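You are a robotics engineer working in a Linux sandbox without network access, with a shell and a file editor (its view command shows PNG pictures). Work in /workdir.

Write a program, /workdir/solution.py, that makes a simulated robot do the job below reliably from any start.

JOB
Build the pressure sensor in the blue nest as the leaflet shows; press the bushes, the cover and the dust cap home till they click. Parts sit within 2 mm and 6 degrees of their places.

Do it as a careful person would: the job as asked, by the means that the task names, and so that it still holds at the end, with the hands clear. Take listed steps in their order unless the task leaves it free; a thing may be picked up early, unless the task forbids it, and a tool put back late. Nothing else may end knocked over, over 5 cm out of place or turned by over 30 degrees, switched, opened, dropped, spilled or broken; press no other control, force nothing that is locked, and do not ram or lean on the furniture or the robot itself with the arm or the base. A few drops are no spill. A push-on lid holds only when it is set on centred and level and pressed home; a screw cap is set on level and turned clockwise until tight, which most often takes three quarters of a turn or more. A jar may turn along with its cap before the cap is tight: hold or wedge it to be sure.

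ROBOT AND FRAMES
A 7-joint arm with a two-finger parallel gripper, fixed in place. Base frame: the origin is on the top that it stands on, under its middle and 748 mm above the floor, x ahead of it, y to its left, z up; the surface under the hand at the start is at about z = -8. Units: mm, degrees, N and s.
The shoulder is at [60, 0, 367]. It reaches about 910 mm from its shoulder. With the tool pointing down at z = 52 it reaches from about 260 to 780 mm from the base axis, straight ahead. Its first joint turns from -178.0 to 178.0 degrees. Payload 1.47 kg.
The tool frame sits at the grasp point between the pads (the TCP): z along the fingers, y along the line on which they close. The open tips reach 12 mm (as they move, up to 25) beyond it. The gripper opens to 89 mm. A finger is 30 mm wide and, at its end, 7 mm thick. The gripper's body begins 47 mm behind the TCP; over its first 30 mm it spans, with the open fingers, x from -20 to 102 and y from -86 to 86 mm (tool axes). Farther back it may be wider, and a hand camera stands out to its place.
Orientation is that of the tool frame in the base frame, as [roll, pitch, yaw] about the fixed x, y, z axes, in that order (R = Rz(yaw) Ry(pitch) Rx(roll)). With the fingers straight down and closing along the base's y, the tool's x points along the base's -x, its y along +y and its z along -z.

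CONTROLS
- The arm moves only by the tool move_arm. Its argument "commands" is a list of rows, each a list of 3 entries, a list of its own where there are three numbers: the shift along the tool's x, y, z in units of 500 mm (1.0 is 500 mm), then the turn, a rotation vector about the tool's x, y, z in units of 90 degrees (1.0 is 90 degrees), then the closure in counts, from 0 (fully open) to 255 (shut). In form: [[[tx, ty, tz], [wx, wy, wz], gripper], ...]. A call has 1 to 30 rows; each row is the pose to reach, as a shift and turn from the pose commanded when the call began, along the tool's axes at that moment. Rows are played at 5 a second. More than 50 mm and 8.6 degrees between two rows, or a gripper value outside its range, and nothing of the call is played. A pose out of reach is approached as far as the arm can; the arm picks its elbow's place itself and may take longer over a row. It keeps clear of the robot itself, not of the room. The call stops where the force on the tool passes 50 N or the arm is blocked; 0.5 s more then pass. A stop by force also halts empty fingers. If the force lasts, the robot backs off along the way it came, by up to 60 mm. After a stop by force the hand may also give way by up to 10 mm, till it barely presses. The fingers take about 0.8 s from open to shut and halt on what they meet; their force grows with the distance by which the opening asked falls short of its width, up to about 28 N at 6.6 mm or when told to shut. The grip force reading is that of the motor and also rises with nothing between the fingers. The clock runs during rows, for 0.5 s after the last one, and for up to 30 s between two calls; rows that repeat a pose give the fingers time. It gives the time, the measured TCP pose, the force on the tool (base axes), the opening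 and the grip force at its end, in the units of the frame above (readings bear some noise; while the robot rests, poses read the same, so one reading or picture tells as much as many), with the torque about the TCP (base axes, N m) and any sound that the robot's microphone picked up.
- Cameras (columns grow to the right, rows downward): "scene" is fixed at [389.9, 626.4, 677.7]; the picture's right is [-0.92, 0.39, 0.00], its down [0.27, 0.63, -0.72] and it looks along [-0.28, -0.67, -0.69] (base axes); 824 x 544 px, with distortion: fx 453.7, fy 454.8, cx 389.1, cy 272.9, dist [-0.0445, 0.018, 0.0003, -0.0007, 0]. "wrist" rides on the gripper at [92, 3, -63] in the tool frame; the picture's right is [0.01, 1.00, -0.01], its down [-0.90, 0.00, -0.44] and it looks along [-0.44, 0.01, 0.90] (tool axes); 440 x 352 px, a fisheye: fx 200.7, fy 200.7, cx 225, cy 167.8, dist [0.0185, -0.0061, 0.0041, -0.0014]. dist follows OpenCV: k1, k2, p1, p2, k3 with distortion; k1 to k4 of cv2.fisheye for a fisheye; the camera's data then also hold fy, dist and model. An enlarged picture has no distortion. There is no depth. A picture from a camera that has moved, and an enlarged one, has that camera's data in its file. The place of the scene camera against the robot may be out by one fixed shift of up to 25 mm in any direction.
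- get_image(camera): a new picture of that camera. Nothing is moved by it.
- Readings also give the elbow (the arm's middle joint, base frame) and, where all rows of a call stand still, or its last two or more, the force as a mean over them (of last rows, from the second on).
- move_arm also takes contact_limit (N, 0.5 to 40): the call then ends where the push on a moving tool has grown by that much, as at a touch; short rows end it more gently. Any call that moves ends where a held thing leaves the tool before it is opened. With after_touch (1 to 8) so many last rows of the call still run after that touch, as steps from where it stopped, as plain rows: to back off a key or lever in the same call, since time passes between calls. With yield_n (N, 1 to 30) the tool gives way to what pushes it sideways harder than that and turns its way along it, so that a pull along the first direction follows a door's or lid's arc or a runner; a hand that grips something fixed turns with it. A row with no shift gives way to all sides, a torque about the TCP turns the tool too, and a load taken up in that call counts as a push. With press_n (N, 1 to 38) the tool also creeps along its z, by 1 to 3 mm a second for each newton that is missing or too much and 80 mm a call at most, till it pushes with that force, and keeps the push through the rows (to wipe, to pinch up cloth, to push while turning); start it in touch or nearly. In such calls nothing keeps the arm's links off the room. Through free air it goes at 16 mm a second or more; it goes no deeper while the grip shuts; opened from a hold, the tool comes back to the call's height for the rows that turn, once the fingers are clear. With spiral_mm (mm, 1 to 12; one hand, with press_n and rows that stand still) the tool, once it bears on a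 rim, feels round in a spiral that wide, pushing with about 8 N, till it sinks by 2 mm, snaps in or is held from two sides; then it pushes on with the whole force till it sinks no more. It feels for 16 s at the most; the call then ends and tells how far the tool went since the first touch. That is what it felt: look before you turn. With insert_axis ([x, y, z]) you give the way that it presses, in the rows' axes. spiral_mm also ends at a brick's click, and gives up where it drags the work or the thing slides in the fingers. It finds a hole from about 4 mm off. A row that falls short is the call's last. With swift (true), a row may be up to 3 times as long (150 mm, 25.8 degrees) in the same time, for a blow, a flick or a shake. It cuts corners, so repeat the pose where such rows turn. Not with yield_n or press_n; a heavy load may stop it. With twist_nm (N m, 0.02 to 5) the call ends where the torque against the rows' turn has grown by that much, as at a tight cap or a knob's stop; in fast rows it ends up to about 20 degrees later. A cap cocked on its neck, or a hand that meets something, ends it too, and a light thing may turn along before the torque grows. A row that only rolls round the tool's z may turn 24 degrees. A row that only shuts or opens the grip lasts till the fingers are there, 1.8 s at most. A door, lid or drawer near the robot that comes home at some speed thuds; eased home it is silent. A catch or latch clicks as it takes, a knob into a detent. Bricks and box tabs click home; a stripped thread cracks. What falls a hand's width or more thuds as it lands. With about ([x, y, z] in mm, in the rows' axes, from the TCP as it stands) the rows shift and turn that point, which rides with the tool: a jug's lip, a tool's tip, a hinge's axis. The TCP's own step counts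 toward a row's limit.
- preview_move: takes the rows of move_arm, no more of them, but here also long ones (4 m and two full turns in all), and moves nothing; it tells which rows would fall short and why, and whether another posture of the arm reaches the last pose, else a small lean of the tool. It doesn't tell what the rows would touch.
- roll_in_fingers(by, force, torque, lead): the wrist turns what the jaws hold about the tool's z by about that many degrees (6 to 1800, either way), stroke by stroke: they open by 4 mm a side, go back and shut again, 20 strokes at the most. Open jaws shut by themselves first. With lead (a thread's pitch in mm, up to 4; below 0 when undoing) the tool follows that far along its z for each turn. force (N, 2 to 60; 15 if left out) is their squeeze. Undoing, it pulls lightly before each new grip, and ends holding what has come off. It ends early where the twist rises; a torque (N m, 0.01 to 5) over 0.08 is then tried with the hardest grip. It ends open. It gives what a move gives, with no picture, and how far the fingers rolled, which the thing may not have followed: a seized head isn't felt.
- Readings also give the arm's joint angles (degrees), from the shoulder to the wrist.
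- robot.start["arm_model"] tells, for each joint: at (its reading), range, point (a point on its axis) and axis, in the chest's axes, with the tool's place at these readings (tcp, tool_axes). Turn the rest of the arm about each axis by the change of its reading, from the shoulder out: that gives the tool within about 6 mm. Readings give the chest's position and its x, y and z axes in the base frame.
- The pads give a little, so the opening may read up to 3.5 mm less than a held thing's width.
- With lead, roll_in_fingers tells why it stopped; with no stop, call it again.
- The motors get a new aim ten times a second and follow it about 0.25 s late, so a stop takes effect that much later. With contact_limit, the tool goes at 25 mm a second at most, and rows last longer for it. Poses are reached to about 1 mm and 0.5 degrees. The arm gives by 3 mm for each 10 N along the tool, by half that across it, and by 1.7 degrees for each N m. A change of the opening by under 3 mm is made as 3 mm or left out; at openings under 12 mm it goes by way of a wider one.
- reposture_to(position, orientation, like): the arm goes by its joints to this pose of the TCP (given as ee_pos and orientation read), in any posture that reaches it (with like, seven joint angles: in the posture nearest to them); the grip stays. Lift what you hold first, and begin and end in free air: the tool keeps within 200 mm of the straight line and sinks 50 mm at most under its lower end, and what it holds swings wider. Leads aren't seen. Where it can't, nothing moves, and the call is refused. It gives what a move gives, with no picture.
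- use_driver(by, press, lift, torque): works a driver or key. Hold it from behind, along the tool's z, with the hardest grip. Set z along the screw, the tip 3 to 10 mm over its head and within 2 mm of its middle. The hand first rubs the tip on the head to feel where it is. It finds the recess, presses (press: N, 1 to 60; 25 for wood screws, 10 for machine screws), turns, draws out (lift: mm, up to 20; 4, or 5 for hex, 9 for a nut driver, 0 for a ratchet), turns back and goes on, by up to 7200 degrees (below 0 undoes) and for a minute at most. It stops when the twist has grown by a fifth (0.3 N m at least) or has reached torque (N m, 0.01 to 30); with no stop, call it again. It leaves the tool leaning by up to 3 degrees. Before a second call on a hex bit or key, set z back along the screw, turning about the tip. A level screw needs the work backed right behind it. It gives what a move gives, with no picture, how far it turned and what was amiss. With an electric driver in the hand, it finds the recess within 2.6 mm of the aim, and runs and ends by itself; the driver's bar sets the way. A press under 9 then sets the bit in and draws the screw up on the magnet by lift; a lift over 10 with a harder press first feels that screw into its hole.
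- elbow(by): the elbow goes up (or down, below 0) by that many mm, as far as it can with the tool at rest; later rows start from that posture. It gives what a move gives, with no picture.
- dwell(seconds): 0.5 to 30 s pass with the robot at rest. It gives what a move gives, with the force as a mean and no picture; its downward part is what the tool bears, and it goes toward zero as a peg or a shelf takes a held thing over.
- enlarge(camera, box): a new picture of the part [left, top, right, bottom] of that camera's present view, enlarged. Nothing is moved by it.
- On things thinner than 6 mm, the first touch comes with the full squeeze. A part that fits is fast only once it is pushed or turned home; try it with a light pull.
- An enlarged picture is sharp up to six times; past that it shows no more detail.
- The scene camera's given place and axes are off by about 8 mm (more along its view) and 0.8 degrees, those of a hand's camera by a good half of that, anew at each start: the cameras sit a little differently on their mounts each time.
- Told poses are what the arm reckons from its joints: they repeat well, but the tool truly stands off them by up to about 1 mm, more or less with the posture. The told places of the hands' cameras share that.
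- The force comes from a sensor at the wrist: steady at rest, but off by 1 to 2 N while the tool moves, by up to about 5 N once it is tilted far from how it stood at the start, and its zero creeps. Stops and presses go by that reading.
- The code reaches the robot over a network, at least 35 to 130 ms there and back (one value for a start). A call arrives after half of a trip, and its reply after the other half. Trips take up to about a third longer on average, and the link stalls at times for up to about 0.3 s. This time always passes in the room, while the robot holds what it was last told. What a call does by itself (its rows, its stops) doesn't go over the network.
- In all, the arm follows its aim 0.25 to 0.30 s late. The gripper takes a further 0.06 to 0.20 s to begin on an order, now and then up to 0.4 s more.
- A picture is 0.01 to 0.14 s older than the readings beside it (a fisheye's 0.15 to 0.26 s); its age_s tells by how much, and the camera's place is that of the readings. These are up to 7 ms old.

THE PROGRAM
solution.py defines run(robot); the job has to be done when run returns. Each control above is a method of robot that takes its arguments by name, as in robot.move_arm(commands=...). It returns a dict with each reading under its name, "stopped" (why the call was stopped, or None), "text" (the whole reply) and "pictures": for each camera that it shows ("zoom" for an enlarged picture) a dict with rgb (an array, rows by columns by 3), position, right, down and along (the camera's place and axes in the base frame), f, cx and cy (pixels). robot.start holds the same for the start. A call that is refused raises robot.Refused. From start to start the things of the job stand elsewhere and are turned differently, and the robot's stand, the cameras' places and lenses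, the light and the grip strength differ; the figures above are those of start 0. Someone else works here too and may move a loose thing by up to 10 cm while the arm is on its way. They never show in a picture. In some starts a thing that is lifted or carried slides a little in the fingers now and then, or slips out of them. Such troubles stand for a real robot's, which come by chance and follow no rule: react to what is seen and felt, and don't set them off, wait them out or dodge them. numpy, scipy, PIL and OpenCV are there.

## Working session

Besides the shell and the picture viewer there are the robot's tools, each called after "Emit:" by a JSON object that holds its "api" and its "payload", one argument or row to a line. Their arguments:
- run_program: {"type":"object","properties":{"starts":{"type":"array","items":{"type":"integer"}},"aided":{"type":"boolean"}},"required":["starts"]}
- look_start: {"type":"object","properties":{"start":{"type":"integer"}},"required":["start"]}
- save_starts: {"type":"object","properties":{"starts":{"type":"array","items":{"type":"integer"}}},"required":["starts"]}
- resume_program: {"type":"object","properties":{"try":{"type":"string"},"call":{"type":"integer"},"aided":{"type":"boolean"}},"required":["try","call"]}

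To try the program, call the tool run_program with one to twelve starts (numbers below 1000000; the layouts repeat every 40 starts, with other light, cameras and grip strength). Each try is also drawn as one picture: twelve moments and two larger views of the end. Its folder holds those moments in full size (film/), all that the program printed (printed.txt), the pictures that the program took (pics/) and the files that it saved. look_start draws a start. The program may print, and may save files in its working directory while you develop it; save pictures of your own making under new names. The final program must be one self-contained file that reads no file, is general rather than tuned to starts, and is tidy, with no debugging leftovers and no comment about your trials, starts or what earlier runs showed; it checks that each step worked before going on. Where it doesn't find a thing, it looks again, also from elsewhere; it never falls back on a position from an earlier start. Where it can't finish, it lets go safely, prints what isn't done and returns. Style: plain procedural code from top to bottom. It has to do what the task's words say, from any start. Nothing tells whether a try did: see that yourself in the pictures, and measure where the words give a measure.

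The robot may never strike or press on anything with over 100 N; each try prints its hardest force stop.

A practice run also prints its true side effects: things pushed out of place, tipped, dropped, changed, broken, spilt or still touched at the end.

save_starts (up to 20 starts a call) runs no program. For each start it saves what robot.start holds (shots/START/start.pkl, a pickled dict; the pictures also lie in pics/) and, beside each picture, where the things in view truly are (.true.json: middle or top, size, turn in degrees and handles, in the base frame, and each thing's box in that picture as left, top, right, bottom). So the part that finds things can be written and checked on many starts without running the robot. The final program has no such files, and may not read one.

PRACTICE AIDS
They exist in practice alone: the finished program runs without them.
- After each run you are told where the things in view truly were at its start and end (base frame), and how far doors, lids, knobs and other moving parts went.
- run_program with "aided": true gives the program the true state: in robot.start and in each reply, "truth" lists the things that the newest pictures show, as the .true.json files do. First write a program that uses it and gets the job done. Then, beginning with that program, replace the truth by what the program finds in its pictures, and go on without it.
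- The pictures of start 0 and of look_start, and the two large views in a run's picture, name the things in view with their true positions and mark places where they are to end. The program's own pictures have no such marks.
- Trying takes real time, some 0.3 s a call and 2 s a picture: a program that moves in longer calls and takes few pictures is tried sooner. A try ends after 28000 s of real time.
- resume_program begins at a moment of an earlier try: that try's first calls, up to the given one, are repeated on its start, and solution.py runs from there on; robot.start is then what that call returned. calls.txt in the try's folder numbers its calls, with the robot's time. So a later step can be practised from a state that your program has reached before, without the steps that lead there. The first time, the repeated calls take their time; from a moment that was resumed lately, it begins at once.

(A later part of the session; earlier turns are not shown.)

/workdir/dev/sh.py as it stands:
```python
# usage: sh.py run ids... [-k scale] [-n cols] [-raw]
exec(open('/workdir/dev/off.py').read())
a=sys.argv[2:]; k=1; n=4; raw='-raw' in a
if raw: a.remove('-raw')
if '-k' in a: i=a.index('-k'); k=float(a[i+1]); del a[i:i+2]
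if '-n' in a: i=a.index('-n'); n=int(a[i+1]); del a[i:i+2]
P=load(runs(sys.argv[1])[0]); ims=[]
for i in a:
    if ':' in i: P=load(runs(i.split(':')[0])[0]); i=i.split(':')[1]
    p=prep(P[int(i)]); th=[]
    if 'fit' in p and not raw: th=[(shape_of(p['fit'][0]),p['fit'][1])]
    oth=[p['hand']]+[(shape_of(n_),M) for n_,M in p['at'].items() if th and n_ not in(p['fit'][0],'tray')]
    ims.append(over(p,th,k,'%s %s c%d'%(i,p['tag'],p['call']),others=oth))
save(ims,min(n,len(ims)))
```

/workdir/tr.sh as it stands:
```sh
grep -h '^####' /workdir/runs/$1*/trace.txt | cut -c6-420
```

```bash
cd /workdir; sh tr.sh 028_start83 | sed -n '/STEP cover/,$p' | cut -c1-330 | head -24; echo; sh tr.sh 028_start84 | sed -n '/STEP gasket/,$p' | cut -c1-200; echo;  sh tr.sh 028_start85 | head -12| cut -c1-200; sh tr.sh 028_start85 | sed -n '/STEP cover/,$p' | cut -c1-200
```

```text
== STEP cover call 308
  see [82] 0.72 lean 0.0 err [-0.3 -1.   0.6] tilt 0
cover misfit [167.  -34.1  84.4] t 379.4
  see [83] 0.85 lean 0.0 err [ 0.3 -0.6  0.8] tilt 0
  at grip [0.1, 0.0, 0.2] 0.14
  grip 15.9 15.1 [-0.2 -0.  -0.1]
  held 84 [-0.12  0.57 -0.22  0.19  0.1  -0.05] 0.72
  see [85] 0.81 lean 0.0 err [ 0.5 -0.1  0.8] tilt 0
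cover misfit [195.9 -33.9  32.6] t 410.5
  see [86] 0.79 lean 0.0 err [ 0.6 -0.2  0.7] tilt 0
  at grip [0.1, 0.2, 0.1] 0.31
  grip 15.9 15.1 [-0.1  0.1 -0.2]
  held 87 [-0.05  0.6   0.2   0.05  0.26  0.03] 0.61
  held 88 [ 1.19  0.54 -0.02  0.78  2.67 -0.1 ] 0.37
  seat 89 [-0.03  0.27 -0.01] -0.03 0.64
  down (0, 0) [ 0.47  0.39 -9.  ] [0.1 0.2 0. ] [0.8, 0.4, 1.1]
  spiral [-0.67  1.02 -7.83] [0.5 0.7 0.9] [2.6, -2.1, 6.8] None ipper_force: 27.9|joint angles: [41.5, 14.8, 1.2, 146.7, -1.9, 20.9, 0.9]|elbow: [152.9, 84.1, 636.9]|joints allow a turn about the tool's z of: [220.0, -220.0]|the tool went since the first touch: [-0.3, -1.1, -0.6]|chest position: [-0.1, -0.1, 367.1]|chest axes: 
  held 90 [ 0.46 -0.04 -0.27  0.19  1.92 -0.11] 0.39
  seat 91 [-0.28  0.91  0.37] 0.33 0.5
  down (0, 0) [-0.81  0.01 -8.67] [0.3 0.9 0.1] [1.8, 0.6, 0.6]
  spiral [ 1.64  1.83 -8.35] [1.6 0.2 0. ] [0.2, -0.2, 5.2] None  15.1|gripper_force: 27.9|joint angles: [39.2, 16.0, 3.0, 144.0, -1.1, 24.8, -1.5]|elbow: [160.0, 84.8, 634.0]|joints allow a turn about the tool's z of: [220.0, -220.0]|the tool went since the first touch: [2.7, 0.6, -0.2]|chest position: [-0.1, -0.1, 367.1]|chest
  held 92 [ 0.13 -0.17 -0.21  0.49  1.61  0.02] 0.31
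  seat 93 [-0.3   1.06  0.11] 1.14 0.51
  down (0.8, 0) [ 0.58  2.   -8.37] [1.7 0.1 1.2] [-0.4, -0.1, 1.3]

== STEP gasket call 242
  see [69] 0.98 lean 0.0 err [ 0.2 -0.8 -0.3] tilt 0
gasket misfit [398.8 -13.3   7.6] t 314.4
  see [70] 0.98 lean 0.0 err [-0.3 -0.7 -0.4] tilt 0
  at grip [0.2, 0.3, 1.6] 0.74
  grip 3.7 3.5 [ 0.3  0.1 -0.2]
  held 71 [-0.19 -0.25  0.05  0.05 -0.05  0.48] 0.96
  held 72 [ 0.05 -0.04  0.02  0.    0.02  0.03] 0.96
  seat 73 [-1.13 -0.04  0.14] 0.24 0.68
  down (0, 0) [  0.34  -0.24 -10.15] [-0.1  0.2  0.2] [0.0, -0.4, 0.0]
  see [74] 0.78 lean 7.5 err [ -2.5  -8.1 -12.6] tilt 1
gasket misfit [ 8.6 -4.6  8.8] t 345.4
Not done: the gasket could not be fitted, nor what follows it.

   REFUSED reposture_to it found no way there; nothing moved [ 233. -166.  118.] [ -60.  -13.    2.  177.   95.   30. -150.]
CAL [ 0.47  0.57  0.07  0.11 -0.04 -0.28  0.01  0.03 -0.07  0.22  0.  ] [ 2.71   1.344 -7.35   0.274 -0.145 -0.13   5.227 -2.381 -1.562  0.036 -0.012] [0.85, 0.88, 0.91, 0.89, 0.85]
TOUCH -0.27
TRAY 0.75
FOUND [] 65.3
== STEP housing call 52
  see [23] 0.75 lean 0.0 err [-0.2 -0.4 -0.4] tilt 0
housing misfit [149.1 -12.  118.1] t 68.4
  see [24] 0.81 lean 0.0 err [-0.5  0.2 -0.5] tilt 0
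  at grip [0.0, -0.3, 0.4] 0.32
  grip 41.5 41.6 [ 0.1  0.2 -0.4]
  held 25 [-0.34  0.72 -0.23  0.23  0.3  -0.3 ] 0.74
== STEP cover call 316
  see [84] 0.82 lean 0.0 err [-0.6 -1.   0.2] tilt 0
cover misfit [264.9 -31.4   2.8] t 397.4
  see [85] 0.82 lean 0.0 err [-0.5 -0.9  0.1] tilt 0
cover misfit [264.9 -31.5   2.8] t 401.2
  see [86] 0.81 lean 0.0 err [-0.5 -0.9  0.1] tilt 0
cover misfit [264.9 -31.5   2.8] t 403.6
  see [87] 0.81 lean 0.0 err [-0.5 -0.9  0.1] tilt 0
cover misfit [264.9 -31.5   2.8] t 406.0
  see [88] 0.8 lean 0.0 err [-0.5 -0.9  0.1] tilt 0
cover misfit [264.9 -31.5   2.8] t 408.4
  see [89] 0.81 lean 0.0 err [-0.5 -0.9  0.1] tilt 0
cover misfit [264.9 -31.5   2.8] t 410.8
  see [90] 0.83 lean 0.0 err [-0.5 -0.9  0.1] tilt 0
cover misfit [264.9 -31.5   2.8] t 413.2
  see [91] 0.8 lean 0.0 err [-0.5 -0.9  0.1] tilt 0
cover misfit [264.9 -31.5   2.8] t 415.6
  see [92] 0.82 lean 0.0 err [-0.5 -0.9  0.1] tilt 0
cover misfit [264.9 -31.5   2.8] t 418.1
  see [93] 0.79 lean 0.0 err [-0.5 -0.9  0.1] tilt 0
cover misfit [264.9 -31.5   2.8] t 420.5
  see [94] 0.82 lean 0.0 err [-0.5 -0.9  0.1] tilt 0
cover misfit [264.9 -31.5   2.8] t 422.9
  see [95] 0.81 lean 0.0 err [-0.5 -0.9  0.1] tilt 0
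cover misfit [264.9 -31.5   2.8] t 425.3
  see [96] 0.8 lean 0.0 err [-0.5 -0.9  0.1] tilt 0
cover misfit [264.9 -31.5   2.8] t 427.7
  see [97] 0.81 lean 0.0 err [-0.5 -0.9  0.1] tilt 0
cover misfit [264.9 -31.5   2.8] t 430.1
Not done: the cover could not be fitted, nor what follows it.
```

```bash
cd /workdir && sh tr.sh 028_start83 | sed -n '/STEP block/,/STEP cover/p' | cut -c1-130 | grep -v 'see \|held\|seat\|grip'; python3 dev/sh.py 028_start83 80 87 88 89 028_start84:72 73 74 -k 1 -n 4
```

```text
== STEP block call 179
block misfit [183.4 -26.2  36.8] t 215.8
  down (0, 0) [ 0.07  0.09 -6.88] [ 0.1  0.3 -0.1] [-0.1, 0.0, 0.0]
block misfit [0.2 0.1 0.9] t 251.4
== STEP board call 208
board misfit [259.4 -34.2 166.6] t 255.1
  down (0, 0) [0.33 0.4  0.12] [ 0.2  0.1 -0. ] [-0.1, -0.1, 0.8]
board misfit [ 0.3 -0.3  0.3] t 288.3
== STEP ring call 236
ring misfit [242.2 -19.4   0. ] t 291.3
  down (0, 0) [-0.16 -0.13 -2.57] [ 0.2 -0.  -0. ] [0.3, 0.5, 0.2]
ring misfit [0.3 0.5 0.1] t 321.0
== STEP gasket call 264
gasket misfit [332.6 -13.7  18.5] t 325.2
  down (0, 0) [ -0.15   0.08 -10.39] [-0.1 -0.2  0.1] [-0.2, 0.3, 0.1]
gasket misfit [0.2 5.7 2.5] t 353.5
  press 12 3.72 [-2.3, -1.2, 12.3] False 48.5
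  press 19 -0.58 [-2.9, -1.8, 17.1] False 48.8
  press 19 -0.58 [-3.0, -1.8, 17.5] False 48.8
gasket misfit [0.3 0.4 0.4] t 375.4
== STEP cover call 308
```

View /workdir/view/s.png

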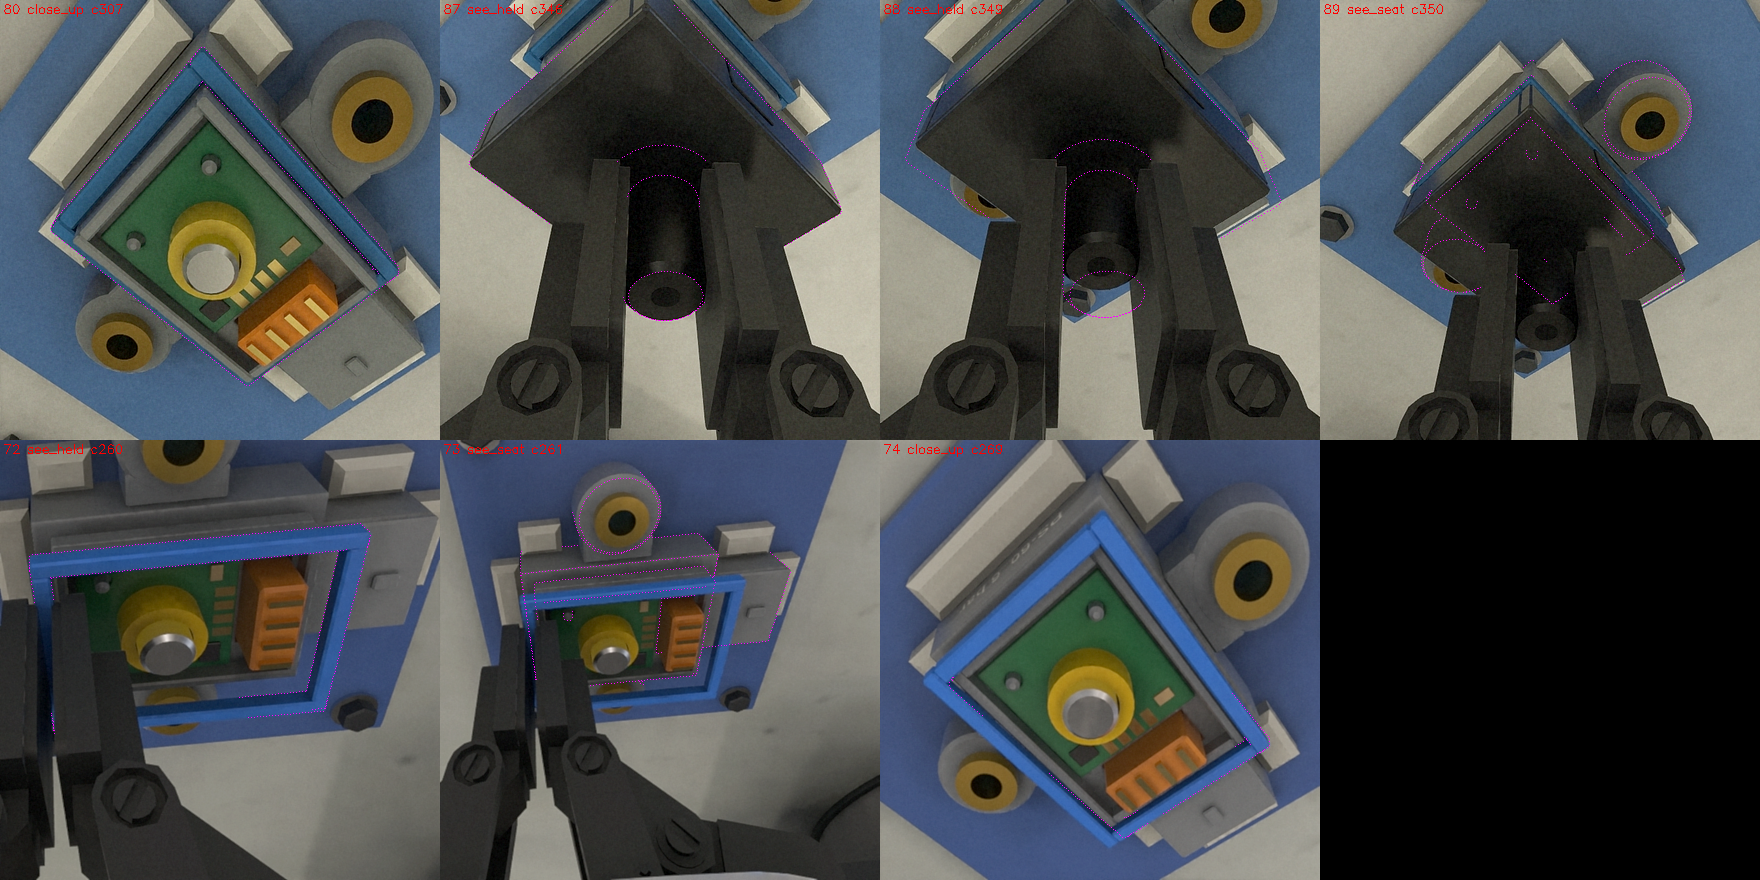

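```bash
cd /workdir && ls && wc -l src/*.py && cat src/p1_geometry.py
```

```text
__pycache__
dev
mk.sh
pics
rs.sh
runs
shots
solution.py
src
start0
tr.sh
view
  286 src/p1_geometry.py
  155 src/p2_motion.py
  197 src/p3_vision.py
  130 src/p4_survey.py
  180 src/p5_find.py
  310 src/p6_hand.py
 1258 total
"""Builds the PS-60 pressure sensor in the blue nest.

Lengths are in mm and angles in degrees; a pose is a 4 x 4 matrix, in the base
frame unless said otherwise.  The drawings of the parts are nominal; their
common scale is measured on the nest.
"""
import functools
import itertools

import cv2
import numpy as np
from numpy.linalg import inv, norm
from scipy.optimize import least_squares
from scipy.spatial import ConvexHull
from scipy.spatial.transform import Rotation

SHOULDER = np.array([60.0, 0.0, 0.0])
UP = np.array([0.0, 0.0, 1.0])
WIDE = 88.8

# The leaflet's steps: each part, what it sits on, its seat there, and three heights over that seat: where the
# part begins to enter, how low the fingers can take it, and how low it has to be before they may let go.
STEPS = {
    "housing": ("nest", (0, 12, 0), 7, -1, 3),
    "bush 1": ("housing", (40, 0, 1), 13, 5.5, 8.5),
    "bush 2": ("housing", (-40, 0, 1), 13, 5.5, 8.5),
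    "block": ("housing", (0, -19, 13), 7, 2.7, 4.7),
    "board": ("housing", (0, 6, 20), 5, -1, 2.8),
    "ring": ("board", (0, 0, 1.6), 13, 2.2, 10),
    "gasket": ("housing", (0, 0, 16), 9, 9.6, 11),
    "cover": ("housing", (0, 0, 20), 5, -1, 3),
    "seal": ("cover", (0, 0, 22.6), 23.4, 18, 22.4),
    "cap": ("cover", (0, 0, 33), 13, -1, 9),
}
ROUND = tuple(range(0, 360, 15))
# The ways to grip each part: the spot, how far the fingertips go past it, the width there, the hand's headings.
GRIPS = {
    "housing": [((0, -5, 22), 5, 42, (90, -90)), ((0, 0, 22), 5, 56, (0, 180))],
    "bush": [((0, 0, 15), 4.5, 16, ROUND)],
    "block": [((0, 0, 14), 3.5, 10, (0, 180)), ((0, 0, 14), 3.5, 24, (90, -90))],
    "board": [((0, 0, 11), 4.5, 12, ROUND)],
    "ring": [((0, 0, 5.5), 3, 19, ROUND)],
    "gasket": [((0, 30.2 * s, 3), 3, 3.6, (0, 180)) for s in (1, -1)]
              + [((23.2 * s, 7 * t, 3), 3, 3.6, (90, -90)) for s in (1, -1) for t in (1, -1)],
    "cover": [((0, 0, 13), 7, 50, (90, -90)), ((0, 0, 34), 9, 15, ROUND)],
    "seal": [((0, 0, 2), 3, 24, ROUND)],
    "cap": [((0, 0, 11), 6, 20.4, ROUND)],
}
# The pushes that take each part home: the height over its seat at which the fingertips end, their opening,
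# their headings, and the greatest force.
PUSHES = {
    "housing": [(20, 0, (90, -90), 8)],
    "bush": [(17, 0, ROUND, 38)],
    "block": [(18.4, 0, ROUND, 12)],
    "board": [(14.6, 0, ROUND, 5)],
    "ring": [(8, 14, ROUND, 19)],
    "gasket": [(4, 44, (90, -90), 38)],
    "cover": [(46, 0, ROUND, 38)],
    "seal": [(23.4, 0, ROUND, 38), (4, 16.3, ROUND, 38)],
    "cap": [(16, 0, ROUND, 38)],
}
CLICKING = ("bush", "cover", "cap")
# The least turn about its upright after which a part looks the same; 0 for round ones.
PERIODS = {"housing": 360, "bush": 0, "block": 180, "board": 360, "ring": 0, "gasket": 180, "cover": 180,
           "seal": 0, "cap": 0}
# The hues of the coloured parts; the others are dark grey.
HUES = {"cap": 3, "block": 28, "bush": 41, "ring": 47, "board": 125, "seal": 133, "gasket": 218}
# Where the kitting tray holds the soft parts.
STANDS = {"ring": (2, -42, 15), "seal": (52, -42, 15), "gasket": (80, 30, 15)}

# What is known of the robot and the bench during a run.
S = {}


# ---------------------------------------------------------------- poses

def frame(shift=(0, 0, 0), turn=(0, 0, 0)):
    pose = np.eye(4)
    pose[:3, :3] = cv2.Rodrigues(np.radians(np.array(turn, float)))[0]
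    pose[:3, 3] = shift
    return pose


def spin(angle):
    return frame(turn=(0, 0, angle))


def raised(pose, by):
    return frame(UP * by) @ pose


def tool_frame(point, heading, tilt=0.0):
    """Fingers down, camera toward the heading; a tilt swings the fingers that way."""
    return frame(point, (0, 0, heading)) @ frame(turn=(180, 0, 0)) @ frame(turn=(0, tilt, 0))


def moved(pose, points):
    return np.asarray(points, float) @ pose[:3, :3].T + pose[:3, 3]


def turn_of(pose):
    return Rotation.from_matrix(pose[:3, :3]).as_rotvec(degrees=True)


def bearing(vector):
    return np.degrees(np.arctan2(vector[1], vector[0]))


def lean(pose):
    return np.degrees(np.arccos(np.clip(pose[2, 2], -1, 1)))


def wrapped(angle, period=360):
    return (angle + period / 2) % period - period / 2


def polar(radius, angle, height):
    return SHOULDER + moved(spin(angle), (radius, 0, height))


def radius_of(point):
    return norm((point - SHOULDER)[:2])


# ---------------------------------------------------------------- shapes

def rectangle(x0, x1, y0, y1, z, inset=0.0):
    x0, x1 = min(x0, x1) + inset, max(x0, x1) - inset
    y0, y1 = min(y0, y1) + inset, max(y0, y1) - inset
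    return np.array([[x0, y0, z], [x1, y0, z], [x1, y1, z], [x0, y1, z]], float)


def circle(x, y, radius, z):
    a = np.arange(32) * np.pi / 16
    return np.column_stack([x + 1.003 * radius * np.cos(a), y + 1.003 * radius * np.sin(a), z + 0 * a])


def box(x0, x1, y0, y1, z0, z1, chamfer=0.0):
    """A box with its top edges chamfered."""
    levels = {(z0, 0.0), (z1 - chamfer, 0.0), (z1, chamfer)}
    return np.vstack([rectangle(x0, x1, y0, y1, z, inset) for z, inset in sorted(levels)])


def brick(x0, x1, y0, y1, z0, z1, chamfer):
    """A box with all its edges chamfered."""
    corners = box(x0, x1, y0, y1, z0, z1)
    inward = np.sign(corners.mean(0) - corners) * chamfer
    return np.vstack([corners + inward * (1 - axis) for axis in np.eye(3)])


def lathe(x, y, *profile):
    return np.vstack([circle(x, y, radius, z) for radius, z in profile])


def fence(inner, outer, z0, z1, chamfer):
    """The four walls round a rectangle."""
    return ([brick(s * inner[0], s * outer[0], -outer[1], outer[1], z0, z1, chamfer) for s in (1, -1)]
            + [brick(1 - outer[0], outer[0] - 1, s * inner[1], s * outer[1], z0, z1, chamfer) for s in (1, -1)])


def shape(solids, loops=(), fillers=(), scale=1.0):
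    """Convex solids, whose outlines show, loops of further edges, and fillers that only hide."""
    bodies = [body * scale for body in list(solids) + list(fillers)]
    corners = np.vstack(bodies)
    return {"solids": bodies[:len(solids)],
            "loops": [loop * scale for loop in loops],
            "planes": [np.unique(ConvexHull(body).equations.round(4), axis=0) for body in bodies],
            "balls": [(body.mean(0), norm(body - body.mean(0), axis=1).max()) for body in bodies],
            "layer": "smooth",
            "corners": corners,
            "middle": (corners.min(0) + corners.max(0)) / 2,
            "size": np.ptp(corners, axis=0).max()}


def draw_shapes(scale):
    sides = (1, -1)
    guides = [(-22, 22, 44.5, 54.4), (-13, 13, -56.4, -46.5)]
    guides += [(s * 25.5, s * 35.4, 29, 43) for s in sides] + [(s * 16.5, s * 26.4, -44, -26) for s in sides]
    bolts = [(67 * s, 51 * t) for s in sides for t in sides]
    row = (-1.5, -0.5, 0.5, 1.5)
    arc = np.radians(np.arange(-90, 91, 18))
    drawings = {
        "nest": ([box(-80, 80, -64, 64, -11, 0, 1.5)] + [box(*g, 0, 7, 1.9) for g in guides]
                 + [lathe(x, y, (7.3, 0), (7.3, 2)) for x, y in bolts],
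                 [rectangle(*g, 7, 1.9) for g in guides],
                 [lathe(x, y, (6.5, 0), (6.5, 7.5)) for x, y in bolts]),
        "tray": ([box(-125, 125, -70, 70, 0, 8, 1)] + [box(49, 111, y - 3, y + 3, 8, 15, 1) for y in (8, 52)]
                 + [lathe(x, -42, (3, 8), (3, 18)) for x in (-98, -48)],
                 [], [lathe(x, -42, (r, 8), (r, 15)) for x, r in ((2, 8.7), (52, 11))]),
        "housing": ([brick(-25, 25, -32, 32, 0, 16, 0.3), brick(-16, 16, -58, -30, 0, 16, 0.5)]
                    + fence((18.7, 25.7), (21, 28), 15.5, 25, 0.5)
                    + [lathe(s * 40, 0, (13, 0), (13, 13)) for s in sides]
                    + [lathe(s * 12, 18, (1.5, 20), (1.5, 24.4), (0.9, 25)) for s in sides],
                    [circle(s * 40, 0, 6.2, 13.2) for s in sides]
                    + [rectangle(-12.35, 12.35, -24.35, -13.65, 20), rectangle(-25, 25, -32, 32, 15.9, 0.1)]
                    + [circle(s * 40, 0, 12, 14) for s in sides],
                    [box(-20, 20, -27, 27, 16, 20), box(-34, 34, -11, 11, 0, 13)]),
        "bush": ([lathe(0, 0, (4.95, 0), (5.95, 1), (5.95, 14)), lathe(0, 0, (8, 13), (8, 17))],
                 [circle(0, 0, 4.15, 17), circle(0, 0, 8, 17), circle(0, 0, 4.15, 0)], []),
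        "block": ([brick(-12, 12, -5, 5, 0, 17, 0.8)],
                  [rectangle(6 * i - 0.85, 6 * i + 0.85, -3.55, 3.55, 18.4) for i in row],
                  [box(6 * i - 0.85, 6 * i + 0.85, -3.55, 3.55, 17, 18.4) for i in row]),
        "board": ([brick(-17.5, 17.5, -18, 18, 0, 1.6, 0.3), box(-15, -9, -15, -10, 1.6, 2.8),
                   box(10, 14, -14, -11.6, 1.6, 2.6)],
                  [circle(s * 12, 12, 2, 1.6) for s in sides] + [circle(0, 0, 6, 13.6), circle(0, 0, 5, 14.6)]
                  + [rectangle(4 * i - 1.25, 4 * i + 1.25, -17.4, -13, 1.6) for i in row],
                  [lathe(0, 0, (6, 1.6), (6, 13.6), (5, 14.6))]),
        "ring": ([lathe(0, 0, (9.5, 0), (9.5, 8))], [circle(0, 0, r, z) for r in (6.33, 9.5) for z in (0, 8)], []),
        "gasket": (fence((21.35, 28.35), (25, 32), 0, 4, 0.5), [], []),
        "cover": ([brick(-25, 25, -32, 32, 0, 18.6, 0.7), lathe(0, 0, (11.95, 18.6), (11.95, 21.8), (11.15, 22.6)),
                   lathe(0, 0, (7.47, 22.6), (7.47, 44.8), (6.3, 46))],
                  [circle(0, 0, 6.3, 46)], []),
        "seal": ([lathe(0, 0, *zip(10 + 2 * np.cos(arc), 2 + 2 * np.sin(arc)))], [], []),
        "cap": ([lathe(0, 0, (10.17, 0), (10.17, 15), (9.17, 16))], [circle(0, 0, 9.17, 16), circle(0, 0, 7.8, 0)], []),
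    }
    shapes = {name: shape(*drawing, scale=scale) for name, drawing in drawings.items()}
    for kind in HUES:
        shapes[kind]["layer"] = "tint"
    easel = np.array([[x, y, z] for x in (-210, 210) for y, z in ((-97, 0), (35, 267), (97, 0))], float)
    shapes["leaflet"] = shape([easel, box(-900, 900, 130, 200, 0, 900)])
    shapes["robot"] = shape([box(-138, 138, -130, 218, 70, 100), lathe(60, 0, (63, 100), (63, 420)),
                             lathe(-100, 170, (35, 100), (35, 900))])
    return shapes


def fingertip(width):
    """How far the fingertips reach beyond the TCP at this opening."""
    return np.sqrt(55 ** 2 - (width / 2 - 8.94) ** 2) - 30.04


def hand_boxes(width):
    """Pads, fingers, their ribs and links, the gripper's body and the camera, in the tool frame."""
    z, y = fingertip(width), width / 2
    finger = [(15, y, y + 2, z - 38, z - 1), (16, y + 2, y + 7, z - 40, z),
              (8, y + 7, y + 14, z - 45, z - 11), (19, y, y + 28, z - 50, z - 33), (19, y, y + 48, -60, z - 48)]
    boxes = [(-x, x, s * y0, s * y1, z0, z1) for x, y0, y1, z0, z1 in finger for s in (1, -1)]
    return boxes + [(-24, 24, -65, 65, -77, -47), (-42, 42, -65, 65, -230, -77), (65, 108, -25, 25, -100, -47)]


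def hand_shape(width):
    boxes = [box(*limits) for limits in hand_boxes(width)[:-1]]
    return shape(boxes[:6], fillers=boxes[6:])


@functools.lru_cache(64)
def hand_points(width):
    """Points all over the hand's surface, closest together on the fingers."""
    points = []
    for number, limits in enumerate(hand_boxes(width)):
        step = 2.5 if number < 4 else 5 if number < 6 else 12
        ticks = [np.linspace(a, b, 2 + int(abs(b - a) / step)) for a, b in zip(limits[::2], limits[1::2])]
        grid = np.stack(np.meshgrid(*ticks, indexing="ij"), -1)
        skin = np.ones(grid.shape[:3], bool)
        skin[1:-1, 1:-1, 1:-1] = False
        points.append(grid[skin])
    return np.vstack(points)


def clearance(points, things, enough=30.0):
    """The least distance of the points from things, which are pairs of shape and pose."""
    least = enough
    for form, pose in things:
        local = moved(inv(pose), points)
        low, high = form["corners"].min(0) - least, form["corners"].max(0) + least
        local = local[((local > low) & (local < high)).all(1)]
        if len(local):
            least = min([least] + [(local @ p[:, :3].T + p[:, 3]).max(1).min() for p in form["planes"]])
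    return least


def hidden(points, eye, things):
    """Which of the points the things hide from the eye."""
    gone = np.zeros(len(points), bool)
    for form, pose in things:
        local = moved(inv(pose), points)
        ray = moved(inv(pose), eye) - local
        unit = ray / norm(ray, axis=1)[:, None]
        for planes, (middle, radius) in zip(form["planes"], form["balls"]):
            near = np.flatnonzero(~gone & (norm(np.cross(middle - local, unit), axis=1) < radius))
            height = local[near] @ planes[:, :3].T + planes[:, 3] + 0.12
            slope = ray[near] @ planes[:, :3].T
            cut = -height / np.where(abs(slope) < 1e-9, 1e-9, slope)
            gone[near] = np.where(slope < -1e-9, cut, 0).max(1, initial=0) < np.where(slope >= -1e-9, cut, 1).min(1, initial=1)
    return gone
```

```bash
cd /workdir && cat src/p2_motion.py src/p3_vision.py
```

```text
# ---------------------------------------------------------------- the arm

def forward(joints):
    """The tool's pose at these joint angles, and a point on and the direction of each axis."""
    arm = S["arm"]
    pose = frame(S["reply"]["chest position"])
    points, axes = [], []
    for axis, point, angle in zip(arm["axis"], arm["point"], np.subtract(joints, arm["at"])):
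        points.append(moved(pose, point))
        axes.append(pose[:3, :3] @ axis)
        link = frame(turn=np.multiply(axis, angle))
        link[:3, 3] = point - link[:3, :3] @ point
        pose = pose @ link
    tool = frame(arm["tcp"])
    tool[:3, :3] = np.transpose(arm["tool_axes"])
    return pose @ tool, np.array(points), np.array(axes)


def posture(pose):
    """Joint angles with the elbow up that reach the pose with some room to spare, or None."""
    flange = moved(pose, (0, 0, -247)) - SHOULDER - UP * 367
    if not 150 < norm(flange) < 724:
        return None
    side = bearing(flange)
    joints = np.array([side, 20, 0, 125, 0, 35, wrapped(side - bearing(pose[:3, 1]) - 90)])
    low, high = np.transpose(S["arm"]["range"]) + [[2], [-2]]
    low[3] = 33
    ease = np.array([1, 1, 0.25, 1, 1, 1, 1])
    for _ in range(30):
        tool, points, axes = forward(joints)
        error = np.r_[pose[:3, 3] - tool[:3, 3], 200 * np.radians(turn_of(pose @ inv(tool)))]
        if norm(error) < 0.3:
            return joints if abs(joints[2]) < 45 else None
        jacobian = np.vstack([np.cross(axes, tool[:3, 3] - points).T, 200 * axes.T]) * ease
        change = np.degrees(ease * (jacobian.T @ np.linalg.solve(jacobian @ jacobian.T + 25 * np.eye(6), error)))
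        joints = np.clip(joints + change * min(1, 20 / abs(change).max()), low, high)
    return None


def note(reply):
    S["reply"] = reply
    S["tool"] = frame(reply["ee_pos"], Rotation.from_euler("xyz", reply["orientation"], degrees=True)
                      .as_rotvec(degrees=True))
    S["width"] = reply["gripper_width"]
    S["clicked"] = S.get("clicked") or any(word in str(reply.get("heard")) for word in ("snap", "click"))


def play(poses, **guards):
    """Plays poses as rows and keeps track of the commanded pose.  True if nothing stopped them."""
    rows = []
    for pose in poses:
        step = inv(S["aim"]) @ pose
        rows.append([(step[:3, 3] / 500).tolist(), (turn_of(step) / 90).tolist(), S["closure"]])
    begin = S["aim"][:3, 3]
    note(S["robot"].move_arm(commands=rows, **guards))
    stopped = S["reply"]["stopped"]
    S["aim"] = poses[-1].copy()
    if stopped and "row's line" in stopped:
        line = S["aim"][:3, 3] - begin
        S["aim"][:3, 3] = begin + line * ((S["tool"][:3, 3] - begin) @ line) / max(line @ line, 1e-9)
    elif stopped:
        S["aim"] = S["tool"].copy()
    elif "press_n" in guards:
        S["aim"][2, 3] = S["tool"][2, 3] - 0.3 * guards["press_n"]
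    return not stopped


def glide(goal, step=20.0, **guards):
    """Moves the tool along a straight line, by step mm a row."""
    begin = S["aim"]
    way = inv(begin) @ goal
    count = int(max(norm(way[:3, 3]) / step, norm(turn_of(way)) / 6)) + 1
    poses = [begin @ frame(way[:3, 3] * i / count, turn_of(way) * i / count) for i in range(1, count + 1)]
    return all(play(poses[i:i + 29] + [poses[i:i + 29][-1]], **guards) for i in range(0, count, 29))


def open_to(width):
    closure = int(np.clip(round((WIDE - width) / 0.3485), 0, 255))
    if closure != S["closure"]:
        S["closure"] = closure
        play([S["aim"]] * 2)


def surroundings(*but):
    """Everything known to stand about, as pairs of shape and pose."""
    return [(S["shapes"][kind_of(name)], pose) for name, pose in S["at"].items() if name not in but]


def kind_of(name):
    return name.split()[0]


def moving_points():
    """The hand and what it holds, in the tool frame."""
    points = hand_points(S["width"])[::3]
    if S["held"]:
        points = np.vstack([points, moved(S["grasp"], S["shapes"][kind_of(S["held"])]["corners"])])
    return points


def room_at(pose, points):
    """The free room round points that ride with the tool."""
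    points = moved(pose, points)
    return min(clearance(points, surroundings()), points[:, 2].min() - S["table"] - 12)


def swing_is_free(begin, end, points):
    """Whether the arm gets from one posture to the other with room all the way."""
    count = int(abs(end - begin).max() / 2.5) + 2
    poses = [forward(joints)[0] for joints in np.linspace(begin, end, count)]
    need = min(14, room_at(poses[0], points) - 1, room_at(poses[-1], points) - 1)
    return all(room_at(pose, points) >= need for pose in poses[1:-1])


def swing(goal, joints):
    try:
        note(S["robot"].reposture_to(
            position=goal[:3, 3].tolist(), like=joints.tolist(),
            orientation=Rotation.from_matrix(goal[:3, :3]).as_euler("xyz", degrees=True).tolist()))
    except S["robot"].Refused:
        return False
    arrived = not S["reply"]["stopped"] and norm(S["tool"][:3, 3] - goal[:3, 3]) < 5
    S["aim"] = (goal if arrived else S["tool"]).copy()
    return arrived


def aloft(pose, height):
    """A pose within reach at that height, as straight over the given one as can be, with its posture."""
    point = pose[:3, 3]
    for margin in range(0, 300, 25):
        above = pose.copy()
        above[:3, 3] = polar(np.clip(radius_of(point), 120 + margin, 850 - margin), bearing(point - SHOULDER),
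                             max(point[2], height))
        joints = posture(above)
        if joints is not None:
            return above, joints
    side = bearing(point - SHOULDER)
    above = tool_frame(polar(400, side, max(point[2], height)), side)
    return above, posture(above)


def travel(goal):
    """Takes the hand through free air to the goal, no higher than it has to.  True if it got there."""
    joints = posture(goal)
    if joints is None:
        return False
    points = moving_points()
    for height in (0, 100, 150, 230, 380):
        stops = [aloft(pose, height) for pose in (S["aim"], goal) if pose[2, 3] < height - 5] + [(goal, joints)]
        postures = [np.array(S["reply"]["joint angles"])] + [stop[1] for stop in stops]
        if all(swing_is_free(a, b, points) for a, b in zip(postures, postures[1:])):
            return all(swing(*stop) for stop in stops)
    return False


# ---------------------------------------------------------------- pictures

def camera_of(picture):
    """The camera's pose as the robot tells it."""
    axes = np.column_stack([picture["right"], picture["down"], picture["along"]])
    return frame(picture["position"], Rotation.from_matrix(axes).as_rotvec(degrees=True))


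def eye_of(picture):
    """The camera's pose with the measured error of its mount taken out."""
    return picture["told"] @ S["mount"]


def through_lens(lens, points):
    """Pixels of points in the camera's frame."""
    if lens.get("model") != "fisheye":
        return points[..., :2] / np.maximum(points[..., 2:], 1) * lens["f"] + (lens["cx"], lens["cy"])
    off = np.maximum(norm(points[..., :2], axis=-1, keepdims=True), 1e-9)
    angle = np.arctan2(off, points[..., 2:])
    bent = np.minimum(angle, 1.4) ** 2
    angle = angle * (1 + sum(k * bent ** (i + 1) for i, k in enumerate(lens["dist"])))
    return points[..., :2] / off * angle * (lens["f"], lens["fy"]) + (lens["cx"], lens["cy"])


def pixels_of(picture, points):
    return through_lens(picture, moved(inv(eye_of(picture)), points))


def sampled(image, pixels):
    return cv2.remap(image, pixels.astype(np.float32), None, cv2.INTER_LINEAR, borderMode=cv2.BORDER_REPLICATE)


def snap(point=None, radius=0.0):
    """A picture from the hand's camera: its whole view, or enlarged on a ball round a point."""
    if point is None:
        reply = S["robot"].get_image(camera="wrist")
    else:
        seen = moved(inv(S["tool"] @ S["camera"] @ S["mount"]), point)
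        size = np.array(S["lens"]["rgb"].shape[1::-1])
        half = int(np.clip(S["lens"]["f"] * np.arctan(radius / norm(seen)), 20, size[1] / 2))
        u, v = np.clip(through_lens(S["lens"], seen), half, size - half).astype(int).tolist()
        reply = S["robot"].enlarge(camera="wrist", box=[u - half, v - half, u + half, v + half])
    picture = dict(reply["pictures"]["wrist" if point is None else "zoom"])
    tool = frame(picture["position"] - (S["tool"] @ S["camera"])[:3, 3]) @ S["tool"]
    picture.update(told=camera_of(picture), hand=(hand_shape(S["width"]), tool))
    picture["smooth"] = cv2.GaussianBlur((picture["rgb"].astype(np.float32) / 255) ** 1.4, (0, 0), 0.8)
    picture["tint"] = (picture["smooth"] + 0.004) / (picture["smooth"].sum(2, keepdims=True) + 0.012) ** 0.75
    return picture


def stand_over(point, distance, turned=0.0, tilted=0.0):
    """Brings the camera that far from the point, where it sees it past the open fingers."""
    sight = moved(frame(turn=(0, -14, 0)), UP) * distance + (S["camera"] @ S["mount"])[:3, 3]
    points = moving_points()
    options = itertools.product((0, 30, -30, 60, -60, 90, -90, 130, -130), (0, 10, -10, 20, -20, 30, 40, 50))
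    for turn, tilt in sorted(options, key=lambda option: abs(option[0]) + 2 * abs(option[1])):
        pose = tool_frame(point, bearing(point - SHOULDER) + turned + turn, tilted + tilt) @ frame(-sight)
        eye = (pose @ S["camera"])[:3, 3]
        tall = [(S["shapes"][name], S["at"][name]) for name in ("robot", "leaflet") if name in S["at"]]
        if room_at(pose, points) > 16 and not hidden(np.array([point]), eye, tall)[0] and travel(pose):
            play([pose])
            return True
    return False


def top_view(picture, middle, half, step):
    """The picture as laid flat on the level of the middle: its colours, their places, and which are in view."""
    ticks = np.arange(-half, half, step)
    places = np.stack(np.meshgrid(ticks, ticks, 0.0), -1)[:, :, 0] + middle
    pixels = pixels_of(picture, places)
    inside = ((pixels > 0) & (pixels < np.array(picture["rgb"].shape[1::-1]) - 1)).all(-1)
    return sampled(picture["rgb"], pixels).astype(np.float32), places, inside


def outline(picture, form, pose, others=(), step=4.0):
    """Points on the edges of a shape that the picture can show: in its frame, as pixels, and their normals."""
    points, normals = [], []
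    for number, corners in enumerate(form["solids"] + form["loops"]):
        pixels = pixels_of(picture, moved(pose, corners))
        order = np.arange(len(corners))
        if number < len(form["solids"]):
            order = cv2.convexHull(pixels.astype(np.float32), returnPoints=False).ravel()
        after = np.roll(order, -1)
        edges = pixels[after] - pixels[order]
        lengths = norm(edges, axis=1)
        ends = np.r_[0, np.cumsum(lengths)]
        along = np.arange(step / 2, min(ends[-1], 5000), step)
        i = np.searchsorted(ends, along) - 1
        share = ((along - ends[i]) / lengths[i])[:, None]
        points.append(corners[order[i]] * (1 - share) + corners[after[i]] * share)
        normals.append(edges[i, ::-1] * (1, -1) / lengths[i, None])
    points, normals = np.vstack(points), np.vstack(normals)
    places = moved(pose, points)
    pixels = pixels_of(picture, places)
    seen = ((pixels > 4) & (pixels < np.array(picture["rgb"].shape[1::-1]) - 5)).all(1)
    seen &= ~hidden(places, eye_of(picture)[:3, 3], [(form, pose)] + list(others))
    return points[seen], pixels[seen], normals[seen]


def nearest_edges(image, pixels, normals, reach):
    """How far along each normal the likeliest edge lies, and whether there is one."""
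    ticks = np.arange(-reach - 1, reach + 1.01, 0.5)
    lines = pixels[:, None] + normals[:, None] * ticks[:, None]
    across = normals[:, None, ::-1] * (1, -1)
    profile = sum(sampled(image, lines + across * side) for side in (-1.5, 0, 1.5)) / 3
    slope = 0.36 * norm(profile[:, 2:] - profile[:, :-2], axis=2) / (profile.mean((1, 2))[:, None] + 0.005) ** 0.64
    before, here, after, ticks = slope[:, :-2], slope[:, 1:-1], slope[:, 2:], ticks[2:-2]
    merit = ((here >= after) & (here > before)) * np.sqrt(here) * np.exp(-1.4 * (ticks / reach) ** 2)
    best = (np.arange(len(pixels)), merit.argmax(1))
    bend = np.minimum(before[best] - 2 * here[best] + after[best], -1e-9)
    return ticks[best[1]] + 0.25 * (before[best] - after[best]) / bend, (merit[best] > 0) & (here[best] > 0.012)


def adjust(views, spread, reaches):
    """Finds the small unknowns, of that spread, which lay shapes on the edges in pictures.

    A view is a picture, a shape, a function from the unknowns to its pose, and what may hide it.
    """
    spread = np.array(spread, float)
    unknowns = np.zeros(len(spread))
    for reach in reaches:
        slopes, misses = [np.zeros((0, len(spread)))], [np.zeros(0)]
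        for picture, form, place, others in views:
            points, pixels, normals = outline(picture, form, place(unknowns), others)
            if len(points) > 5:
                miss, found = nearest_edges(picture[form["layer"] if reach > 3 else "smooth"], pixels, normals, reach)
                nudged = [pixels_of(picture, moved(place(unknowns + 0.001 * nudge), points)) - pixels
                          for nudge in np.diag(spread)]
                slopes.append(1000 * (np.array(nudged) * normals).sum(2).T[found])
                misses.append(miss[found])
        slopes, misses = np.vstack(slopes), np.concatenate(misses)
        change = np.zeros(len(spread))
        for _ in range(12):
            weighted = slopes.T * 0.5 / (1 + ((slopes @ change - misses) / (0.25 * reach)) ** 2)
            change = np.linalg.solve(weighted @ slopes + np.eye(len(spread)), weighted @ misses - unknowns / spread)
        unknowns = unknowns + change * spread
    return unknowns


def edge_field(image, blur):
    """For each pixel the doubled direction across the edge there, of length up to 1 for a clear one."""
    dx, dy = (cv2.Sobel(image ** 0.36, cv2.CV_32F, i, 1 - i, scale=0.125) for i in (1, 0))
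    xx, yy, xy = (cv2.GaussianBlur(product.sum(2), (0, 0), blur) for product in (dx * dx, dy * dy, dx * dy))
    floor = 2 * np.median(xx + yy) + 0.008 ** 2
    return np.dstack([xx - yy, 2 * xy]) / (xx + yy + floor)[..., None]


def doubled(normals):
    return np.column_stack([normals[:, 0] ** 2 - normals[:, 1] ** 2, 2 * normals[:, 0] * normals[:, 1]])


def likeness(picture, form, pose, others=(), layer="smooth"):
    """The share of a shape's edges that the picture bears out."""
    _, pixels, normals = outline(picture, form, pose, [picture["hand"]] + list(others))
    if len(pixels) < 12:
        return 0.0
    if layer + " field" not in picture:
        picture[layer + " field"] = edge_field(picture[layer], 0.8)
    miss, found = nearest_edges(picture[layer], pixels, normals, 3)
    aligned = (sampled(picture[layer + " field"], pixels[None])[0] * doubled(normals)).sum(1) > 0.5
    return float(np.mean(found & aligned & (abs(miss) < 1.5)))


def refine(picture, form, pose, spread, others=(), reaches=(6, 4, 3, 2)):
    """The pose nearby that fits the picture; spread is for its shifts and turns along the base's axes."""
    def place(unknowns):
        return frame(pose[:3, 3] + unknowns[:3], unknowns[3:]) @ frame(-pose[:3, 3]) @ pose
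    return place(adjust([(picture, form, place, [picture["hand"]] + list(others))], spread, reaches))


def match(picture, form, guesses, reach, spread, others=(), keep=5):
    """Slides each guessed pose by up to reach mm on its level; gives the likeness and pose of the best fit."""
    eye = eye_of(picture)
    pixel = moved(inv(eye) @ guesses[0], form["middle"])[2] / picture["f"]
    shrink = min(1.0, pixel / min(form["size"] / 64, 1.0))
    span = int(reach / pixel * shrink) + 1
    small = cv2.resize(picture[form["layer"]], None, fx=shrink, fy=shrink, interpolation=cv2.INTER_AREA)
    field = np.pad(edge_field(small, 0.8), ((span, span + 1), (span, span + 1), (0, 0)))
    windows = np.lib.stride_tricks.sliding_window_view(field, (2 * span + 1, 2 * span + 1), (0, 1))
    ranked = []
    for guess in guesses:
        _, pixels, normals = outline(picture, form, guess, [picture["hand"]] + list(others), 2.5 / shrink)
        if len(pixels) > 12:
            u, v = ((pixels + 0.5) * shrink).astype(int).T
            score = np.tensordot(doubled(normals).astype(np.float32), windows[v, u], 2) / (len(pixels) + 10)
            shift = (np.array(np.unravel_index(score.argmax(), score.shape))[::-1] - span) / shrink
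            middle = moved(guess, form["middle"])
            ray = eye[:3, :3] @ np.r_[pixels_of(picture, middle) + shift - (picture["cx"], picture["cy"]), picture["f"]]
            there = eye[:3, 3] + ray * (middle[2] - eye[2, 3]) / ray[2]
            ranked.append((score.max(), frame(there - middle) @ guess))
    ranked.sort(key=lambda entry: -entry[0])
    fits = [refine(picture, form, pose, spread, others, (2 + 2 / shrink, 2 + 1 / shrink, 3, 2))
            for _, pose in ranked[:keep]] or guesses[:1]
    pose = max(fits, key=lambda fit: sum(likeness(picture, form, fit, others, layer) for layer in {"smooth", form["layer"]}))
    return likeness(picture, form, pose, others), pose
```

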